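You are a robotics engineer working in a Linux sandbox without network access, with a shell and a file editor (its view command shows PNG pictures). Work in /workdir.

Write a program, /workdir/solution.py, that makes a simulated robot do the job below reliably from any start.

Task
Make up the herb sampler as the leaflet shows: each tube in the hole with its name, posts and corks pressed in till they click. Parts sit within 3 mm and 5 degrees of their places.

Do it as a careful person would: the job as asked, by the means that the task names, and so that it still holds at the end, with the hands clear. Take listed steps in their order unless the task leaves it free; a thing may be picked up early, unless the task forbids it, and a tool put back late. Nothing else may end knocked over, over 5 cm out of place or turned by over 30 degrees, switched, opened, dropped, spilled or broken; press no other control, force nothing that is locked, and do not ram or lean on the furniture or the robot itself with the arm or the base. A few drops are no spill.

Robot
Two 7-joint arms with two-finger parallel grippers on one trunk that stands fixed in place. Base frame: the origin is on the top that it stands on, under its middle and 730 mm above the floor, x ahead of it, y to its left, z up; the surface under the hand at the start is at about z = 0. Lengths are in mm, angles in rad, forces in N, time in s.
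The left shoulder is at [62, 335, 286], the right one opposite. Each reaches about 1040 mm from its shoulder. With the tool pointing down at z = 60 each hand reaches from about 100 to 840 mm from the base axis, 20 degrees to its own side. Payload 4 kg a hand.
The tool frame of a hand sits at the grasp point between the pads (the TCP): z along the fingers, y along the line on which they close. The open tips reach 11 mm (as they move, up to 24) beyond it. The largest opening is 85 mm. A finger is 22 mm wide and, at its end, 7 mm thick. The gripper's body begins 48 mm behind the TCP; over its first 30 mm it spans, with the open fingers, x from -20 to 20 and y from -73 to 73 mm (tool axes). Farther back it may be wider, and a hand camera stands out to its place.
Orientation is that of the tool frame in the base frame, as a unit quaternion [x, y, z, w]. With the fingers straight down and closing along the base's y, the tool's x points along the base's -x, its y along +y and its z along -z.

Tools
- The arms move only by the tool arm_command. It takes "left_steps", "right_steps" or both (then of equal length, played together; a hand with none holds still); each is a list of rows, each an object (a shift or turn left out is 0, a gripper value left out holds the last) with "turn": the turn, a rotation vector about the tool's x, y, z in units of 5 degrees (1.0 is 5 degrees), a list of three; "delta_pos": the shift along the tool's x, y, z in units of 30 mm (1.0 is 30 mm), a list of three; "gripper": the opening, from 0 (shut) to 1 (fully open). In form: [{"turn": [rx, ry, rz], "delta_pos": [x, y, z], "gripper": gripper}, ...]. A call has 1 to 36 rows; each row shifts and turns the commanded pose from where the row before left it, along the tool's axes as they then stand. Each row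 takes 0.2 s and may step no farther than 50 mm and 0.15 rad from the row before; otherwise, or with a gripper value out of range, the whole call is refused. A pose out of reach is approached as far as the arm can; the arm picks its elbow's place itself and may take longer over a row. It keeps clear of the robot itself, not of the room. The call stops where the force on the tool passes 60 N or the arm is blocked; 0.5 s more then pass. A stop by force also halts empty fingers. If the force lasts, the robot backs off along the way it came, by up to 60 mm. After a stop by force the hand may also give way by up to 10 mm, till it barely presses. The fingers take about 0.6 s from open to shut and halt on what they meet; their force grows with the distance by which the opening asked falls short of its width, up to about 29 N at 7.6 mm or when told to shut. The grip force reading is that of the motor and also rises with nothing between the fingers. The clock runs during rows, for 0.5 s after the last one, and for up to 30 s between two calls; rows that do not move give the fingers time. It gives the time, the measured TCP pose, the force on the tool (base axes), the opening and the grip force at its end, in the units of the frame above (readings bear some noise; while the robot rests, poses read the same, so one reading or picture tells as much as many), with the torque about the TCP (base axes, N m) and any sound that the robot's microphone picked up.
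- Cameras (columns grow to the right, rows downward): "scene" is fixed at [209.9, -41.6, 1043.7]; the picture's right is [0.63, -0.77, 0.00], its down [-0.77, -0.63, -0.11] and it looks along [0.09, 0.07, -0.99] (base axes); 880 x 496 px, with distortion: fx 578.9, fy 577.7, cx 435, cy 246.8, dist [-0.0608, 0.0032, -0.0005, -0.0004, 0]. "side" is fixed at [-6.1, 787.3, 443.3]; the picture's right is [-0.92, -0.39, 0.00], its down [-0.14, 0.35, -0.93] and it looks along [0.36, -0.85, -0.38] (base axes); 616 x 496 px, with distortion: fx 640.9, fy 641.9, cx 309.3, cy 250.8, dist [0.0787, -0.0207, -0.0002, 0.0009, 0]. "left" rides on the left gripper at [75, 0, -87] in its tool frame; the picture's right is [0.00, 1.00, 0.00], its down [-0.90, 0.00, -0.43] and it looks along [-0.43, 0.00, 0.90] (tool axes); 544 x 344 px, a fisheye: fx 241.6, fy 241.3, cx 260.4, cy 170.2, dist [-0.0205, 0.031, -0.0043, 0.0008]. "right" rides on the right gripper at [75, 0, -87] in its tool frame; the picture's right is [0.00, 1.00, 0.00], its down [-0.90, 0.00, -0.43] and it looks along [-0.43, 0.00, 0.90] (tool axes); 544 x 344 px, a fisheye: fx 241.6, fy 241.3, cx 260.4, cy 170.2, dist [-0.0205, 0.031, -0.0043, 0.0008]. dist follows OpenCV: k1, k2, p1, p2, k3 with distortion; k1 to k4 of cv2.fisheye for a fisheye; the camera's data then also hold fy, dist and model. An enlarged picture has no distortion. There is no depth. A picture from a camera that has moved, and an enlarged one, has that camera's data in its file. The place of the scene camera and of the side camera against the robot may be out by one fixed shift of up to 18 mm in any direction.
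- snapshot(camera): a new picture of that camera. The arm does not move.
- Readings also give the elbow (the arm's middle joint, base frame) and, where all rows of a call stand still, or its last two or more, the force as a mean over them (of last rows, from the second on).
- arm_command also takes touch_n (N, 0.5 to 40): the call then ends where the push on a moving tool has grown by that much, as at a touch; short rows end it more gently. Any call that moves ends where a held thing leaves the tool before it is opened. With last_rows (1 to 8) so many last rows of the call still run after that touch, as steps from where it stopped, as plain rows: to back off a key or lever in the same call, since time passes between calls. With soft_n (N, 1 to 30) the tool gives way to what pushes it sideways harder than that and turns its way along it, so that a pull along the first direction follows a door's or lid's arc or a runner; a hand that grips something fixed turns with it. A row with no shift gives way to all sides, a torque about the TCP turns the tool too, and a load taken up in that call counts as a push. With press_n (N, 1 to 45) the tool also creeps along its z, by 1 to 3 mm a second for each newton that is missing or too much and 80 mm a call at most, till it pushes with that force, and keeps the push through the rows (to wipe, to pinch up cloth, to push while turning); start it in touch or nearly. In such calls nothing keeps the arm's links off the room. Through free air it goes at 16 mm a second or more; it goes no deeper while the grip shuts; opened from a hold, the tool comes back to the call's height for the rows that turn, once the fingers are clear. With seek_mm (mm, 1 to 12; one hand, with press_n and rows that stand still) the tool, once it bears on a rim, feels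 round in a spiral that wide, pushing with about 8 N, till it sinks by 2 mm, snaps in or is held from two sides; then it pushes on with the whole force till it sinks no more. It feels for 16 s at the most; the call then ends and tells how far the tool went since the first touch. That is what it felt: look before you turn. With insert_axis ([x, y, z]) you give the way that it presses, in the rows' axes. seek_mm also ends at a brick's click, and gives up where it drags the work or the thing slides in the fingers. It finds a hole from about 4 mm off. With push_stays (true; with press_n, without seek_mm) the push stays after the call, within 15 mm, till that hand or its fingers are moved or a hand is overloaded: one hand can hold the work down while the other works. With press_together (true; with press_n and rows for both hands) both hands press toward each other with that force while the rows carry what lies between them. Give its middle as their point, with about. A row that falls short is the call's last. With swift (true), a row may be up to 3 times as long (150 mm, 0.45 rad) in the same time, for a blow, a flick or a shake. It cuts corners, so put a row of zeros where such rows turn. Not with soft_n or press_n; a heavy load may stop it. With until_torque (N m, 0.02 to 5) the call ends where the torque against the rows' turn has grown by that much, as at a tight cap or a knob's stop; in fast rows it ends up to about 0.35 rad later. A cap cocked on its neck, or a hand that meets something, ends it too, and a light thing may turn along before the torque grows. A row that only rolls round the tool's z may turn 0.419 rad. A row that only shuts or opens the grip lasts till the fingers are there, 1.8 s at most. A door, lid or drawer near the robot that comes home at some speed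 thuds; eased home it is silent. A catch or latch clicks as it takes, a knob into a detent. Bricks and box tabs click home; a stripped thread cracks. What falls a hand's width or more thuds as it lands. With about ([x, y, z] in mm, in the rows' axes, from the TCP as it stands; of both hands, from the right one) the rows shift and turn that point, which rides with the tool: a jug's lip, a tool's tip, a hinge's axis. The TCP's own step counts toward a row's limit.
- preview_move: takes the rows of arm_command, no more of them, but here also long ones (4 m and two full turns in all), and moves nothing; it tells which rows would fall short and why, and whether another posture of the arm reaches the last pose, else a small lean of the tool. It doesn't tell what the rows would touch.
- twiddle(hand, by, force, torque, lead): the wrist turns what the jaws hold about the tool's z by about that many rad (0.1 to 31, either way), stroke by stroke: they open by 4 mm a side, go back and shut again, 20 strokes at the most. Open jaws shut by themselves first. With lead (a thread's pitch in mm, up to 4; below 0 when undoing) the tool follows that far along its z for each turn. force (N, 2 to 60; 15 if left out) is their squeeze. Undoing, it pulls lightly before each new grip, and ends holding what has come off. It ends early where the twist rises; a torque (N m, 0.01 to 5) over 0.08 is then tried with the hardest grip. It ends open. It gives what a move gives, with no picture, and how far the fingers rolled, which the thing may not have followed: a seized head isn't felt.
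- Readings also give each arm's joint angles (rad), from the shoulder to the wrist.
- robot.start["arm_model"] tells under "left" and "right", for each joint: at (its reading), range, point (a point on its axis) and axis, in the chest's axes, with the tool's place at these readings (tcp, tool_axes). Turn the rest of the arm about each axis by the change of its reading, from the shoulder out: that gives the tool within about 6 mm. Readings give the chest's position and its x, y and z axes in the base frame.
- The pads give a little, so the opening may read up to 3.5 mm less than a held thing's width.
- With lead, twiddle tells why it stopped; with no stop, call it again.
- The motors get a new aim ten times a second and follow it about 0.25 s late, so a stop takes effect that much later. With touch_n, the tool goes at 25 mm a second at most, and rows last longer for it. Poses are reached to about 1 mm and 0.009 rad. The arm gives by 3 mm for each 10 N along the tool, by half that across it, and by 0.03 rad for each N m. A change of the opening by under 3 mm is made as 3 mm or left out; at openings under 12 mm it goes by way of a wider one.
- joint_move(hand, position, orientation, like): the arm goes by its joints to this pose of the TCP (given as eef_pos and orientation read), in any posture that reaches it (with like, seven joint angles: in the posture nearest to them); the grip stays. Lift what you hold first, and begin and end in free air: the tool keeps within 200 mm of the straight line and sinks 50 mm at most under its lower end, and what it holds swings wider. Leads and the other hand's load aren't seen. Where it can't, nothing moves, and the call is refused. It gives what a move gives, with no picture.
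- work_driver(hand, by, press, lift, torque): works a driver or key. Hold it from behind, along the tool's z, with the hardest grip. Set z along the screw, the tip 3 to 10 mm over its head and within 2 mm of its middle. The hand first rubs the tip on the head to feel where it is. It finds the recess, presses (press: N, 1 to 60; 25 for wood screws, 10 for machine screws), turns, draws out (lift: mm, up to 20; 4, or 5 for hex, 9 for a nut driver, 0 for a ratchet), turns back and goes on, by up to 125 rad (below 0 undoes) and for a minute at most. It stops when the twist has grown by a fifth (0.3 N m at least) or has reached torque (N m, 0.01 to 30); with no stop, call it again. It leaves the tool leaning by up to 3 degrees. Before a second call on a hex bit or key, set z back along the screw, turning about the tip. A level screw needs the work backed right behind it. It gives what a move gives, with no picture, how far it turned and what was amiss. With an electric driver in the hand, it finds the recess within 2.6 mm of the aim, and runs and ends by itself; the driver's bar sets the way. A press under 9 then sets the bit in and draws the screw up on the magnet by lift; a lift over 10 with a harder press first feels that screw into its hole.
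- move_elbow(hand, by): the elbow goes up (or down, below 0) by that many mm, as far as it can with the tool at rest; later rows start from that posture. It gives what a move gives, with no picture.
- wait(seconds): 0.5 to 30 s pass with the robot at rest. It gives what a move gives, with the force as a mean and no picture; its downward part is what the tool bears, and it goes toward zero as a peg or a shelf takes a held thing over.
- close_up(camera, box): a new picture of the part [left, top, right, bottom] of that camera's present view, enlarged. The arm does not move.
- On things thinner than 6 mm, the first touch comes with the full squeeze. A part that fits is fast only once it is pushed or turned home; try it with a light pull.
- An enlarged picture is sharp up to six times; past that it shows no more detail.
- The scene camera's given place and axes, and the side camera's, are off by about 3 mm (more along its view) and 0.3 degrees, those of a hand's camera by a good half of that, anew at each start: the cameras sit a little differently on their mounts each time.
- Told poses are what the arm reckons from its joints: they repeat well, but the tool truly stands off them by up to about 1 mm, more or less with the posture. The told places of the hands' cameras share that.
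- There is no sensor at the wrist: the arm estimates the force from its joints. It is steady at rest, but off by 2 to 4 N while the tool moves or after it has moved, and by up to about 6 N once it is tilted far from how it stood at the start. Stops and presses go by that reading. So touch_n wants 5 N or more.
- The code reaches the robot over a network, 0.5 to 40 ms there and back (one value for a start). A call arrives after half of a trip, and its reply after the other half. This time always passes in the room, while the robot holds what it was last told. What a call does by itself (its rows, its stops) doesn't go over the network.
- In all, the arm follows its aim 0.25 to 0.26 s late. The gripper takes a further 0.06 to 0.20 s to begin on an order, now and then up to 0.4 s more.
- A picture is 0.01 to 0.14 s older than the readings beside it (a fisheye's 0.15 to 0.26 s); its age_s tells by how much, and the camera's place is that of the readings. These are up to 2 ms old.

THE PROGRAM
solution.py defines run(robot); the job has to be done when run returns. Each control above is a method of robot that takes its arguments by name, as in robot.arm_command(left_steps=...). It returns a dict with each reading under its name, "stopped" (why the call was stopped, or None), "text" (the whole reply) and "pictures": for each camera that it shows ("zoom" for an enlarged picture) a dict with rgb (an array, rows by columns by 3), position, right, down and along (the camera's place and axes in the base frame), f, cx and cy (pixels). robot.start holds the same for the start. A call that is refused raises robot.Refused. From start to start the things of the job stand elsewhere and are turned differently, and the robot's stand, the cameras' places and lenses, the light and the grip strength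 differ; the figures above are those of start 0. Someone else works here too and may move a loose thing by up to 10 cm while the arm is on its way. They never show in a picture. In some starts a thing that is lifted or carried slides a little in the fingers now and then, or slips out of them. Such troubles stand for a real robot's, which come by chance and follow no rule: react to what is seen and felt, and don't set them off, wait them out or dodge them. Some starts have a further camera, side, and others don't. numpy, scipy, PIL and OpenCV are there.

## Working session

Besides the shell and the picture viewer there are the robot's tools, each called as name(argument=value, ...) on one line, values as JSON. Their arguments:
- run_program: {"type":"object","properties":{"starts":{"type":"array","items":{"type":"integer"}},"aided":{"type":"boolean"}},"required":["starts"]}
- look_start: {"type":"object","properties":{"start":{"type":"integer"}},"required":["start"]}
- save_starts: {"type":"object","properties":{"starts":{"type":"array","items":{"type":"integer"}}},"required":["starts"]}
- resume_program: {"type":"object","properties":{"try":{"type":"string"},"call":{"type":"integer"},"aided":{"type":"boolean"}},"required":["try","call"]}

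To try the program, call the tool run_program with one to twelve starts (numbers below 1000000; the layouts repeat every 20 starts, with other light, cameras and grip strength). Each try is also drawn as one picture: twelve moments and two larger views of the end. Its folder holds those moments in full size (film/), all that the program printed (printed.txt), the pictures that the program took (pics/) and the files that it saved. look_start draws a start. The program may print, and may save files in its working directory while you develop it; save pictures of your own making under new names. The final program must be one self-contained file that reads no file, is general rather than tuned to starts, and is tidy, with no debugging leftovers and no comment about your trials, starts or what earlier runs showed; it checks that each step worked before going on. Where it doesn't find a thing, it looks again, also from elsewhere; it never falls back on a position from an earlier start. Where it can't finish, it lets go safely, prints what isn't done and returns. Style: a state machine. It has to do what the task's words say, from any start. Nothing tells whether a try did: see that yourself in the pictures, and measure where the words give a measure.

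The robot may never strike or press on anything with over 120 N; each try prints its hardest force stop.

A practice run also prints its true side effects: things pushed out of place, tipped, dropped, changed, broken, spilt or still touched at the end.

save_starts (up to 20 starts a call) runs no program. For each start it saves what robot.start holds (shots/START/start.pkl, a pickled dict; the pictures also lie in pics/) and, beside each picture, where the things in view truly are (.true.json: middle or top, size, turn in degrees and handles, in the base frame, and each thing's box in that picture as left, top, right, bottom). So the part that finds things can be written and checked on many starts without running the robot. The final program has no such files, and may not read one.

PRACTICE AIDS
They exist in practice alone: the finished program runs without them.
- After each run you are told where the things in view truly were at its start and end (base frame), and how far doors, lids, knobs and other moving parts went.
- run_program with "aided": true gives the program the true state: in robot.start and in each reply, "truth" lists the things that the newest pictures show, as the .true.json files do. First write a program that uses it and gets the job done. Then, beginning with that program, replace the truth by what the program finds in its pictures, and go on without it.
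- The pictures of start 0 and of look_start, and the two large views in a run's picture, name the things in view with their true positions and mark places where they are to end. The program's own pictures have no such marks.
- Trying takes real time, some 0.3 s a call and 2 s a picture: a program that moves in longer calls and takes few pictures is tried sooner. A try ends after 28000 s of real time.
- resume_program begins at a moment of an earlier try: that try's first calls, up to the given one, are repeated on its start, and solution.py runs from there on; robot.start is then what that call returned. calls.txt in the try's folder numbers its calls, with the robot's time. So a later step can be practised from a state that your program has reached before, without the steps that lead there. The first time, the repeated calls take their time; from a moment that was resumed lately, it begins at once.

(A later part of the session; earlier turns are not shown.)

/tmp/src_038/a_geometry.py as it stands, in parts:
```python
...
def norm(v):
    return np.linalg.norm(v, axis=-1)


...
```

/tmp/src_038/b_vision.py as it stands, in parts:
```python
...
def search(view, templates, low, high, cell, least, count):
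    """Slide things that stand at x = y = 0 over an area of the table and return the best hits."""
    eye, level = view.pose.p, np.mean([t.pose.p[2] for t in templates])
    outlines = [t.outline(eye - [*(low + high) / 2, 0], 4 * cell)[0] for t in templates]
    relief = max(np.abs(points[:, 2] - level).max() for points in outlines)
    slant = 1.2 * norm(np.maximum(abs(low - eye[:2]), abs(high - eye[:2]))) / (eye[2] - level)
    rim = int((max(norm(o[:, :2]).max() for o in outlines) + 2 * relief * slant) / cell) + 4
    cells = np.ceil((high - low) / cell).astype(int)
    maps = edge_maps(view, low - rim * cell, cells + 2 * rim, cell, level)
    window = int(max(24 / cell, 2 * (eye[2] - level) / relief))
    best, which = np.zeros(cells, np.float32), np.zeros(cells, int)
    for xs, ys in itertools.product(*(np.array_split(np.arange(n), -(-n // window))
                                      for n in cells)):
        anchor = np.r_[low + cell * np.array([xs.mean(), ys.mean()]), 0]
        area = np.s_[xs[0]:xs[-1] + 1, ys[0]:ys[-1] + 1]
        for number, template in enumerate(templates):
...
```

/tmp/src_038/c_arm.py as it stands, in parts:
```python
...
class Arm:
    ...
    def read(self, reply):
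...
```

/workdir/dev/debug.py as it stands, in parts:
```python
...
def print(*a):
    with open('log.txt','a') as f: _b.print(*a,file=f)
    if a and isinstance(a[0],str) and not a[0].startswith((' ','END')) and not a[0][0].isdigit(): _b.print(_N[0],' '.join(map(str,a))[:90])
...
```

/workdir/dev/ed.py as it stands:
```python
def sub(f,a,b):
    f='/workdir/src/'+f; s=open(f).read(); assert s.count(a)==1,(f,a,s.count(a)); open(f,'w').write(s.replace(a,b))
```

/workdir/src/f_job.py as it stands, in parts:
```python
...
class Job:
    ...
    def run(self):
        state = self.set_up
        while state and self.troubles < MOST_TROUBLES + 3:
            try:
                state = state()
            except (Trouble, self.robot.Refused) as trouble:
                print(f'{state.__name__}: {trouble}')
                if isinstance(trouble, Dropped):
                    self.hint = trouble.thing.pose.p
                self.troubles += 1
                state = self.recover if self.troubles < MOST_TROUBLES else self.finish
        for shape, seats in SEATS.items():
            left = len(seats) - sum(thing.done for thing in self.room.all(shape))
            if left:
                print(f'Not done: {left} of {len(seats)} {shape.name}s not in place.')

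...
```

run_program(starts=[60,62,66,65,67,68])

```text
start 60: the program ran to its end; ended at 859 s after 773 calls; force stops 0; side effects: none; picture: runs/039_start60/film.png
truly, at the start (base frame, mm): rack rail middle [408.0, 72.0, 16.0], turned -101.0 degrees; mint tube middle [330.0, 240.0, 68.0], turned -120.0 degrees; camomile tube middle [260.0, 360.0, 68.0], turned -105.0 degrees; hibiscus tube middle [330.0, 300.0, 68.0], turned -90.0 degrees; lavender tube middle [260.0, 300.0, 68.0], turned -75.0 degrees; marigold tube middle [260.0, 240.0, 68.0], turned -60.0 degrees; rack post middle [371.0, -151.0, 19.0], turned -162.0 degrees; rack post middle [250.0, -142.0, 19.0], turned 113.0 degrees; cork stopper middle [404.0, -318.0, 23.0], turned -164.0 degrees; cork stopper middle [354.0, -204.0, 23.0], turned 152.0 degrees; cork stopper middle [374.0, -267.0, 23.0], turned -65.0 degrees; cork stopper middle [326.0, -136.0, 23.0], turned -109.0 degrees; cork stopper middle [519.0, -254.0, 14.0], turned 124.0 degrees; herb sampler leaflet middle [588.0, 105.0, 133.0], turned -96.0 degrees; sampler board middle [330.0, 40.0, 19.0], turned -90.0 degrees; rack base middle [270.0, 40.0, 21.0], turned -90.0 degrees
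truly, at the end (base frame, mm): rack rail middle [271.0, 40.0, 86.0], turned -90.0 degrees; mint tube middle [270.0, 124.0, 78.0], turned -150.0 degrees; camomile tube middle [271.0, 83.0, 78.0], turned 150.0 degrees; hibiscus tube middle [271.0, 40.0, 78.0], turned -125.0 degrees; lavender tube middle [271.0, -1.0, 78.0], turned -150.0 degrees; marigold tube middle [270.0, -43.0, 78.0], turned 15.0 degrees; rack post middle [270.0, -77.0, 56.0], turned -13.0 degrees; rack post middle [270.0, 159.0, 56.0], turned 42.0 degrees; cork stopper middle [271.0, -1.0, 136.0], turned -161.0 degrees; cork stopper middle [271.0, 40.0, 136.0], turned 62.0 degrees; cork stopper middle [271.0, -43.0, 136.0], turned 0.0 degrees; cork stopper middle [271.0, 83.0, 136.0], turned 176.0 degrees; cork stopper middle [270.0, 124.0, 136.0], turned 151.0 degrees
0 set_up: INJECT by hand
320 INJECT drop tube [331. 300. 198.]
321 carry: a tube slipped out of the fingers
510 INJECT drop cork [ 373. -267.  181.]
511 carry: a cork slipped out of the fingers
669 approach: the cork is not where it was

start 62: the program ran to its end; ended at 1045 s after 913 calls; force stops 0; side effects: none; picture: runs/039_start62/film.png
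truly, at the start (base frame, mm): rack rail middle [390.0, 40.0, 16.0], turned -90.0 degrees; mint tube middle [330.0, 240.0, 68.0], turned -120.0 degrees; camomile tube middle [260.0, 360.0, 68.0], turned -105.0 degrees; hibiscus tube middle [330.0, 300.0, 68.0], turned -90.0 degrees; lavender tube middle [260.0, 300.0, 68.0], turned -75.0 degrees; marigold tube middle [260.0, 240.0, 68.0], turned -60.0 degrees; rack post middle [448.0, 1.0, 19.0], turned -144.0 degrees; rack post middle [329.0, -256.0, 19.0], turned 90.0 degrees; cork stopper middle [379.0, -277.0, 23.0], turned 83.0 degrees; cork stopper middle [249.0, -148.0, 23.0], turned -149.0 degrees; cork stopper middle [507.0, -260.0, 13.0], turned 101.0 degrees; cork stopper middle [333.0, -24.0, 23.0], turned -85.0 degrees; cork stopper middle [348.0, -373.0, 13.0], turned -89.0 degrees; herb sampler leaflet middle [622.0, 66.0, 133.0], turned -88.0 degrees; sampler board middle [330.0, 40.0, 19.0], turned -90.0 degrees; rack base middle [270.0, 40.0, 21.0], turned -90.0 degrees
truly, at the end (base frame, mm): rack rail middle [270.0, 40.0, 86.0], turned -90.0 degrees; mint tube middle [270.0, 125.0, 78.0], turned -135.0 degrees; camomile tube middle [270.0, 82.0, 78.0], turned 165.0 degrees; hibiscus tube middle [270.0, 41.0, 78.0], turned -135.0 degrees; lavender tube middle [270.0, -1.0, 78.0], turned -150.0 degrees; marigold tube middle [270.0, -43.0, 78.0], turned -35.0 degrees; rack post middle [269.0, -78.0, 56.0], turned 109.0 degrees; rack post middle [270.0, 158.0, 56.0], turned 106.0 degrees; cork stopper middle [270.0, 41.0, 136.0], turned -23.0 degrees; cork stopper middle [270.0, -1.0, 136.0], turned -133.0 degrees; cork stopper middle [270.0, 82.0, 136.0], turned -57.0 degrees; cork stopper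 middle [270.0, -43.0, 136.0], turned -41.0 degrees; cork stopper middle [270.0, 125.0, 136.0], turned 17.0 degrees
0 set_up: INJECT by hand
125 grasp: the fingers did not get hold of the post
444 INJECT drop tube [260. 239. 223.]
445 carry: a tube slipped out of the fingers
570 INJECT drop cork [333. -25. 181.]
571 carry: a cork slipped out of the fingers

start 66: the program ran to its end; ended at 891 s after 789 calls; force stops 0; side effects: none; picture: runs/039_start66/film.png
truly, at the start (base frame, mm): rack rail middle [417.0, 187.0, 16.0], turned 80.0 degrees; mint tube middle [330.0, 240.0, 68.0], turned -120.0 degrees; camomile tube middle [260.0, 360.0, 68.0], turned -105.0 degrees; hibiscus tube middle [330.0, 300.0, 68.0], turned -90.0 degrees; lavender tube middle [260.0, 300.0, 68.0], turned -75.0 degrees; marigold tube middle [260.0, 240.0, 68.0], turned -60.0 degrees; rack post middle [393.0, -98.0, 19.0], turned -125.0 degrees; rack post middle [272.0, -126.0, 19.0], turned -133.0 degrees; cork stopper middle [408.0, -266.0, 23.0], turned -8.0 degrees; cork stopper middle [393.0, -331.0, 13.0], turned -160.0 degrees; cork stopper middle [286.0, -266.0, 23.0], turned 100.0 degrees; cork stopper middle [436.0, -22.0, 23.0], turned -130.0 degrees; cork stopper middle [280.0, -381.0, 13.0], turned -177.0 degrees; herb sampler leaflet middle [587.0, -30.0, 133.0], turned -90.0 degrees; rack base middle [270.0, 40.0, 21.0], turned -90.0 degrees; sampler board middle [330.0, 40.0, 19.0], turned -90.0 degrees
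truly, at the end (base frame, mm): rack rail middle [270.0, 39.0, 86.0], turned 90.0 degrees; mint tube middle [269.0, 124.0, 78.0], turned -135.0 degrees; camomile tube middle [269.0, 82.0, 78.0], turned 148.0 degrees; hibiscus tube middle [269.0, 40.0, 78.0], turned -135.0 degrees; lavender tube middle [270.0, -3.0, 78.0], turned -150.0 degrees; marigold tube middle [269.0, -45.0, 78.0], turned 14.0 degrees; rack post middle [270.0, 157.0, 56.0], turned -20.0 degrees; rack post middle [269.0, -79.0, 56.0], turned 34.0 degrees; cork stopper middle [269.0, -45.0, 136.0], turned 37.0 degrees; cork stopper middle [269.0, 40.0, 136.0], turned 79.0 degrees; cork stopper middle [269.0, 82.0, 136.0], turned 9.0 degrees; cork stopper middle [270.0, -3.0, 136.0], turned -90.0 degrees; cork stopper middle [269.0, 124.0, 136.0], turned 68.0 degrees
0 set_up: INJECT by hand
412 INJECT drop tube [262. 361. 223.]
413 carry: a tube slipped out of the fingers
512 INJECT drop cork [437. -23. 181.]
513 carry: a cork slipped out of the fingers

start 65: the program ran to its end; ended at 869 s after 791 calls; force stops 0; side effects: none; picture: runs/039_start65/film.png
truly, at the start (base frame, mm): rack rail middle [402.0, 79.0, 16.0], turned -83.0 degrees; mint tube middle [330.0, 240.0, 68.0], turned -120.0 degrees; camomile tube middle [260.0, 360.0, 68.0], turned -105.0 degrees; hibiscus tube middle [330.0, 300.0, 68.0], turned -90.0 degrees; lavender tube middle [260.0, 300.0, 68.0], turned -75.0 degrees; marigold tube middle [260.0, 240.0, 68.0], turned -60.0 degrees; rack post middle [499.0, -194.0, 9.0], turned -50.0 degrees; rack post middle [391.0, -193.0, 19.0], turned 91.0 degrees; cork stopper middle [335.0, -343.0, 14.0], turned 160.0 degrees; cork stopper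 middle [255.0, -220.0, 23.0], turned -90.0 degrees; cork stopper middle [444.0, -210.0, 23.0], turned 65.0 degrees; cork stopper middle [333.0, -148.0, 23.0], turned -143.0 degrees; cork stopper middle [327.0, -261.0, 23.0], turned 46.0 degrees; herb sampler leaflet middle [625.0, 45.0, 133.0], turned -91.0 degrees; sampler board middle [330.0, 40.0, 19.0], turned -90.0 degrees; rack base middle [270.0, 40.0, 21.0], turned -90.0 degrees
truly, at the end (base frame, mm): rack rail middle [271.0, 40.0, 86.0], turned -90.0 degrees; mint tube middle [270.0, 124.0, 78.0], turned -165.0 degrees; camomile tube middle [271.0, 82.0, 78.0], turned 150.0 degrees; hibiscus tube middle [271.0, 40.0, 78.0], turned -135.0 degrees; lavender tube middle [271.0, -2.0, 78.0], turned -150.0 degrees; marigold tube middle [270.0, -44.0, 78.0], turned 15.0 degrees; rack post middle [270.0, 158.0, 56.0], turned -42.0 degrees; rack post middle [270.0, -78.0, 56.0], turned -94.0 degrees; cork stopper middle [270.0, 124.0, 136.0], turned 64.0 degrees; cork stopper middle [271.0, 40.0, 136.0], turned 165.0 degrees; cork stopper middle [270.0, -44.0, 136.0], turned 125.0 degrees; cork stopper middle [271.0, -2.0, 136.0], turned 127.0 degrees; cork stopper middle [271.0, 82.0, 136.0], turned 58.0 degrees
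153 carry: a post slipped out of the fingers
331 INJECT drop tube [271. 124. 174.]
332 carry: a tube slipped out of the fingers
577 INJECT drop cork [ 328. -261.  206.]
578 carry: a cork slipped out of the fingers

start 67: the program ran to its end; ended at 1366 s after 1033 calls; force stops 0; side effects: none; picture: runs/039_start67/film.png
truly, at the start (base frame, mm): rack rail middle [366.0, -13.0, 16.0], turned 93.0 degrees; mint tube middle [330.0, 240.0, 68.0], turned -120.0 degrees; camomile tube middle [260.0, 360.0, 68.0], turned -105.0 degrees; hibiscus tube middle [330.0, 300.0, 68.0], turned -90.0 degrees; lavender tube middle [260.0, 300.0, 68.0], turned -75.0 degrees; marigold tube middle [260.0, 240.0, 68.0], turned -60.0 degrees; rack post middle [438.0, -42.0, 19.0], turned -137.0 degrees; rack post middle [429.0, -189.0, 19.0], turned 167.0 degrees; cork stopper middle [254.0, -211.0, 23.0], turned 180.0 degrees; cork stopper middle [403.0, -334.0, 13.0], turned 5.0 degrees; cork stopper middle [260.0, -266.0, 23.0], turned 39.0 degrees; cork stopper middle [449.0, 14.0, 23.0], turned -21.0 degrees; cork stopper middle [292.0, -314.0, 23.0], turned -85.0 degrees; herb sampler leaflet middle [599.0, -55.0, 133.0], turned -86.0 degrees; sampler board middle [330.0, 40.0, 19.0], turned -90.0 degrees; rack base middle [270.0, 40.0, 21.0], turned -90.0 degrees
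truly, at the end (base frame, mm): rack rail middle [271.0, 40.0, 86.0], turned 90.0 degrees; mint tube middle [298.0, 257.0, 23.0], turned -179.0 degrees; camomile tube middle [271.0, 82.0, 78.0], turned 149.0 degrees; hibiscus tube middle [271.0, 40.0, 78.0], turned -120.0 degrees; lavender tube middle [270.0, -2.0, 78.0], turned -150.0 degrees; marigold tube middle [270.0, -44.0, 78.0], turned 15.0 degrees; rack post middle [270.0, 158.0, 56.0], turned -71.0 degrees; rack post middle [270.0, -78.0, 56.0], turned -35.0 degrees; cork stopper middle [271.0, 40.0, 136.0], turned 73.0 degrees; cork stopper middle [403.0, -334.0, 13.0], turned 5.0 degrees; cork stopper middle [271.0, 82.0, 136.0], turned -48.0 degrees; cork stopper middle [270.0, -2.0, 136.0], turned 8.0 degrees; cork stopper middle [270.0, -44.0, 136.0], turned -8.0 degrees
196 INJECT drop tube [272. 124. 173.]
197 carry: a tube slipped out of the fingers
317 choose: there is no way to grasp a tube
518 INJECT drop cork [ 260. -266.  205.]
519 carry: a cork slipped out of the fingers
698 choose: there is no way to grasp a tube
718 choose: there is no way to grasp a tube
739 approach: the tube is not where it was
759 choose: there is no way to grasp a tube
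780 approach: the tube is not where it was
863 approach: the tube is not where it was
883 choose: there is no way to grasp a tube
977 choose: there is no way to grasp a tube
993 choose: there is no way to grasp a tube
1009 choose: there is no way to grasp a tube
1030 approach: the tube is not where it was
1033 Not done: 1 of 5 tubes not in place.
1033 Not done: 1 of 5 corks not in place.

start 68: the program ran to its end; ended at 586 s after 459 calls; force stops 0; side effects: none; picture: runs/039_start68/film.png
truly, at the start (base frame, mm): rack rail middle [340.0, 90.0, 16.0], turned -90.0 degrees; mint tube middle [280.0, 290.0, 68.0], turned -120.0 degrees; camomile tube middle [210.0, 410.0, 68.0], turned -105.0 degrees; hibiscus tube middle [280.0, 350.0, 68.0], turned -90.0 degrees; lavender tube middle [210.0, 350.0, 68.0], turned -75.0 degrees; marigold tube middle [210.0, 290.0, 68.0], turned -60.0 degrees; rack post middle [283.0, 30.0, 19.0], turned 153.0 degrees; rack post middle [259.0, -258.0, 19.0], turned -151.0 degrees; cork stopper middle [228.0, -133.0, 23.0], turned 85.0 degrees; cork stopper middle [376.0, -261.0, 23.0], turned -4.0 degrees; cork stopper middle [343.0, -138.0, 23.0], turned -162.0 degrees; cork stopper middle [461.0, -111.0, 13.0], turned 19.0 degrees; cork stopper middle [310.0, -218.0, 23.0], turned 157.0 degrees; herb sampler leaflet middle [565.0, 19.0, 133.0], turned -86.0 degrees; sampler board middle [280.0, 90.0, 19.0], turned -90.0 degrees; rack base middle [220.0, 90.0, 21.0], turned -90.0 degrees
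truly, at the end (base frame, mm): rack rail middle [221.0, 91.0, 86.0], turned -90.0 degrees; mint tube middle [365.0, -51.0, 23.0], turned -163.0 degrees; camomile tube middle [222.0, 132.0, 78.0], turned 150.0 degrees; hibiscus tube middle [222.0, 91.0, 78.0], turned -150.0 degrees; lavender tube middle [221.0, 48.0, 78.0], turned -165.0 degrees; marigold tube middle [221.0, 7.0, 78.0], turned 45.0 degrees; rack post middle [221.0, -28.0, 56.0], turned 72.0 degrees; rack post middle [221.0, 208.0, 56.0], turned -63.0 degrees; cork stopper middle [228.0, -133.0, 23.0], turned 85.0 degrees; cork stopper middle [376.0, -261.0, 23.0], turned -4.0 degrees; cork stopper middle [343.0, -138.0, 23.0], turned -162.0 degrees; cork stopper middle [461.0, -111.0, 13.0], turned 19.0 degrees; cork stopper middle [310.0, -218.0, 23.0], turned 157.0 degrees; sampler board middle [280.0, 90.0, 19.0], turned -90.0 degrees; herb sampler leaflet middle [565.0, 19.0, 133.0], turned -86.0 degrees; rack base middle [221.0, 90.0, 21.0], turned -90.0 degrees
319 INJECT drop tube [220. 174. 173.]
320 carry: a tube slipped out of the fingers
459 CRASH error("OpenCV(4.12.0) /io/opencv/modules/imgproc/src/imgwarp.cpp:1713: error: (-215:
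```

```bash
cd /workdir/runs && tail -40 039_start68/log.txt | cut -c1-200
```

```text
       F [-0.5, 0.7, 2.5]
    feel 7N from [-0.05 -0.72 12.34] to [-0.35  0.58  0.94] 
449 t572 c60 CHOOSE
    plan 5.0 right [354.2  -9.   36.7] (-240,-45) open 39 tube [331.   31.2  22.5] tilt 90.0 az -60 sc 0.49 herb 0
449 t572 c60 APPROACH
 Traceback (most recent call last):
  File "solution.py", line 2011, in run
    try: Job(_Spy(robot)).run()
         ~~~~~~~~~~~~~~~~~~~~^^
  File "solution.py", line 1470, in run
    state = state()
  File "solution.py", line 1979, in g
    r=f(self,*a,**k)
  File "solution.py", line 1796, in approach
    seen = self.recognise(arm.look([thing], 28), thing)
  File "solution.py", line 1979, in g
    r=f(self,*a,**k)
  File "solution.py", line 1566, in recognise
    guesses += self.sightings(view, camera, templates, around(thing.pose.p, 22),
               ~~~~~~~~~~~~~~^^^^^^^^^^^^^^^^^^^^^^^^^^^^^^^^^^^^^^^^^^^^^^^^^^^
  File "solution.py", line 1524, in sightings
    found = candidates(view, self.room, templates, area, cell, count, plausible)
  File "solution.py", line 1121, in candidates
    hits = filter(plausible, search(view, group, *area, cell, 0.3, 40 * count))
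                             ~~~~~~^^^^^^^^^^^^^^^^^^^^^^^^^^^^^^^^^^^^^^^^^^^
  File "solution.py", line 403, in search
    maps = edge_maps(view, low - rim * cell, cells + 2 * rim, cell, level)
  File "solution.py", line 439, in edge_maps
    tensor = edge_tensor(sample(view.rgb, pixels), 1.0) * inside[..., None]
                         ~~~~~~^^^^^^^^^^^^^^^^^^
  File "solution.py", line 301, in sample
    return cv2.remap(image, pixels[..., 0], pixels[..., 1], cv2.INTER_LINEAR)
           ~~~~~~~~~^^^^^^^^^^^^^^^^^^^^^^^^^^^^^^^^^^^^^^^^^^^^^^^^^^^^^^^^^
cv2.error: OpenCV(4.12.0) /io/opencv/modules/imgproc/src/imgwarp.cpp:1713: error: (-215:Assertion failed) dst.cols < SHRT_MAX && dst.rows < SHRT_MAX && src.cols < SHRT_MAX && src.rows < SHRT_MAX in fu


CRASH error("OpenCV(4.12.0) /io/opencv/modules/imgproc/src/imgwarp.cpp:1713: error: (-215:Assertion failed
END calls 459 t 585.6
```

```bash
cd /workdir && cat > /tmp/e.py <<'E'
exec(open('/workdir/dev/ed.py').read())
sub('b_vision.py','''    slant = 1.2 * norm(np.maximum(abs(low - eye[:2]), abs(high - eye[:2]))) / (eye[2] - level)
    rim = int((max(norm(o[:, :2]).max() for o in outlines) + 2 * relief * slant) / cell) + 4
''','''    if eye[2] - level < relief + 20:
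        return []
    slant = norm(np.maximum(abs(low - eye[:2]), abs(high - eye[:2]))) / (eye[2] - level)
    rim = int((max(norm(o[:, :2]).max() for o in outlines) + relief * min(2.4 * slant, 5)) / cell + 4)
''')
sub('b_vision.py','''    rim = int((max(norm(o[:, :2]).max() for o in outlines) + relief * min(2.4 * slant, 5)) / cell + 4)
''','''    radius = max(norm(points[:, :2]).max() for points in outlines)
    rim = int((radius + relief * min(2.4 * slant, 5)) / cell) + 4
''')
sub('f_job.py','''            except (Trouble, self.robot.Refused) as trouble:
''','''            except Exception as trouble:    # whatever it is, the arm must not be left as it is
''')
E
python3 /tmp/e.py; python3 - <<'E'
s=open('/workdir/dev/debug.py').read()
s=s.replace("        r=f(self,*a,**k)\n        if after","        try: r=f(self,*a,**k)\n        except Exception as e:\n            if not isinstance(e,Trouble) and 'Refused' not in type(e).__name__: print(' '+_tb.format_exc()); print('BUG',repr(e)[:80])\n            raise\n        if after")
open('/workdir/dev/debug.py','w').write(s)
E
awk '/INJECT drop/{p=1} p' runs/039_start68/log.txt | grep -E "seen tube|plan.*tube|plan None|^[a-z_]+:|tube \[|placing|load|SET_DOWN" | cut -c1-150 | tail -12; echo; awk '/INJECT drop/{p=1} p' runs/039_start67/log.txt | grep -E "seen tube|plan.*tube|plan None|^[a-z_]+:|tube \[" | cut -c1-150 | tail -32; grep -B12 -A14 "a post slipped" runs/039_start65/log.txt | cut -c1-160
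```

```text
    plan 4.7 left [216.4 351.3 115.8] (-180,-30) open 39 tube [210.5 351.3  67.5] tilt 0.0 az 0 sc 0.58 herb 3
    seen tube [211.3 349.7  67.6] tilt 0.0 az 0 sc 0.67 moved [ 0.8 -1.7  0.1] [40. 40. 40.  8. 40.]
    plan 4.3 left [217.2 349.7 115.9] (-180,-30) open 39 tube [211.3 349.7  67.6] tilt 0.0 az 0 sc 0.58 herb 3
    placing 2.1 seat 3 [221.1  43.6 125.9] (90,-30)
    load w24.8 [-1.04  0.34 -0.78] [-0.2 -1.   0.1] sc 0.53 
    plan 20.5 left [528.4 319.4  28. ] (-111,15) open 39 tube [515.8 286.8  12.5] tilt 90.0 az 69 sc 0.61 herb 0
    seen tube [516.  283.8   9.8] tilt 85.7 az 71 sc 0.55 moved [ 0.2 -3.  -2.8] [ 1. 40. 40. 40. 40.]
    plan 20.3 left [528.6 319.6  24.5] (-109,0) open 39 tube [516.  283.8   9.8] tilt 85.7 az 71 sc 0.61 herb 0
    placing 6.0 seat None [350.   -1.7  34.3] (-240,-4)
    load w24.8 [-0.    0.38  0.67] [0.  0.3 0.1] sc 0.49 
445 t567 c60 SET_DOWN
    plan 5.0 right [354.2  -9.   36.7] (-240,-45) open 39 tube [331.   31.2  22.5] tilt 90.0 az -60 sc 0.49 herb 0

choose: there is no way to grasp a tube
    tube [ 367.7 -154.2   67.5] tilt 0.0 az 0 sc 0.43 [40. 22. 27. 40.  4.]
    plan 1.5 right [ 370.8 -154.2  117. ] (-180,-15) open 39 tube [ 367.7 -154.2   67.5] tilt 0.0 az 0 sc 0.43 herb 0
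    seen tube [ 372.4 -157.    67.3] tilt 0.0 az 0 sc 0.10 moved [ 4.7 -2.8 -0.2] [40. 20. 27. 40.  4.]
approach: the tube is not where it was
    tube [299.4 254.3  22.6] tilt 90.0 az 89 sc 0.43 [ 0. 40. 40. 40. 40.]
    plan None
choose: there is no way to grasp a tube
    tube [ 367.3 -209.    67.5] tilt 0.0 az 0 sc 0.41 [40. 21. 28. 40.  4.]
    plan 1.5 right [ 370.2 -209.8  117. ] (-195,-15) open 39 tube [ 367.3 -209.    67.5] tilt 0.0 az 0 sc 0.41 herb 0
    seen tube [ 367.9 -208.1   67.3] tilt 0.0 az 0 sc 0.09 moved [ 0.6  0.9 -0.2] [40. 19. 29. 40.  5.]
approach: the tube is not where it was
    tube [266.1 382.5  67.5] tilt 0.0 az 0 sc 0.41 [24.  9. 20. 24.  6.]
    plan 1.4 left [269.1 383.3 117. ] (-165,-15) open 39 tube [266.1 382.5  67.5] tilt 0.0 az 0 sc 0.41 herb 0
    seen tube [272.8 369.4  22.5] tilt 90.0 az -153 sc 0.25 moved [  6.6 -13.2 -45. ] [40. 16. 32. 40.  9.]
approach: the tube is not where it was
    tube [299.1 308.3  22.5] tilt 90.0 az -88 sc 0.41 [ 0. 40. 40. 40. 40.]
    plan None
choose: there is no way to grasp a tube
    tube [299.4 254.3  22.6] tilt 90.0 az 89 sc 0.54 [ 1. 40. 40. 40. 40.]
    plan None
choose: there is no way to grasp a tube
    tube [300.1 274.9  22.6] tilt 90.0 az 93 sc 0.43 [40.  7. 40. 40. 18.]
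    plan None
choose: there is no way to grasp a tube
    tube [299.4 254.3  22.5] tilt 90.0 az 89 sc 0.43 [ 2. 40. 40. 40. 40.]
    plan None
choose: there is no way to grasp a tube
    tube [ 367.3 -208.9   67.5] tilt 0.0 az 0 sc 0.41 [40. 22. 27. 40.  4.]
    plan 1.5 right [ 369.5 -211.1  117. ] (-225,-15) open 39 tube [ 367.3 -208.9   67.5] tilt 0.0 az 0 sc 0.41 herb 0
    seen tube [ 367.3 -206.5   67.7] tilt 0.0 az 0 sc 0.11 moved [0.  2.5 0.2] [40. 20. 28. 40.  4.]
approach: the tube is not where it was
    feel 24N from [-0.64  0.46 20.86] to [ 0.26 -0.44 13.86] TOUCH
137 t153 c20 CHOOSE
    plan 23.7 right [ 382.7 -191.9   38.1] (-180,-15) open 25 post [ 392.5 -191.8   18.9] tilt 90.0 az -180 sc 0.77 herb None
137 t153 c22 APPROACH
    seen post [ 391.3 -192.8   18.8] tilt 90.0 az -180 sc 0.76 moved [-1.2 -1.  -0. ] 
    plan 21.7 right [ 381.5 -192.9   38.1] (-180,-15) open 32 post [ 391.3 -192.8   18.8] tilt 90.0 az -180 sc 0.77 herb None
145 t166 c24 GRASP
       F [-1.0, -1.6, -1.1]
    feel 10N from [ 8.2   0.09 30.94] to [ 0.   -0.51 -0.96] 
151 t174 c24 CARRY
    placing 5.0 seat None [ 481.2 -368.8   27.3] (90,-15)
      STOP stopped in row 9 (right hand): the held thing left the tool; the commanded pose is now the measured one
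carry: a post slipped out of the fingers
153 t176 c24 RECOVER
155 t178 c24 SURVEY
    rail [404.1  80.7  16.1] tilt 0.0 az -83 sc 0.95 
    tube [262.3 361.8  67.5] tilt 0.0 az 0 sc 0.70 [40.  3. 40. 40. 21.]
    tube [261.9 242.   67.6] tilt 0.0 az 0 sc 0.65 [40. 22. 23. 40.  2.]
    tube [262.1 302.   67.4] tilt 0.0 az 0 sc 0.64 [40. 40. 40. 12. 40.]
    tube [332.  241.8  67.5] tilt 0.0 az 0 sc 0.63 [ 2. 40. 40. 40. 40.]
    tube [332.2 301.8  67.5] tilt 0.0 az 0 sc 0.61 [40. 40.  1. 40. 23.]
    cork [ 327.7 -259.4   22.9] tilt 0.0 az 0 sc 0.79 
    cork [ 334.2 -146.2   22.8] tilt 0.0 az 0 sc 0.78 
    cork [ 255.8 -218.1   22.9] tilt 0.0 az 0 sc 0.76 
    cork [ 445.1 -208.6   22.8] tilt 0.0 az 0 sc 0.65 
    post [ 445.8 -261.5   18.9] tilt 90.0 az -27 sc 0.63 
    cork [ 336.3 -341.7   13.9] tilt 90.0 az -110 sc 0.51 
```

```bash
cd /workdir; cat dev/build.sh; dev/build.sh final; python -m pyflakes solution.py; awk 'length>100' src/*.py; wc -l solution.py src/*.py
```

```text
#!/bin/bash
cd /workdir; if [ "$1" = final ]; then cat src/[a-z]_*.py > solution.py; else cat src/[a-z]_*.py dev/debug.py > solution.py; fi; python3 -m py_compile solution.py && (python3 -m pyflakes solution.py 2>/dev/null; wc -l solution.py)
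1933 solution.py
  1933 solution.py
   287 src/a_geometry.py
   254 src/b_vision.py
   476 src/c_arm.py
   218 src/d_survey.py
   192 src/e_plan.py
   506 src/f_job.py
  3866 total
python3.13: No module named pyflakes
```

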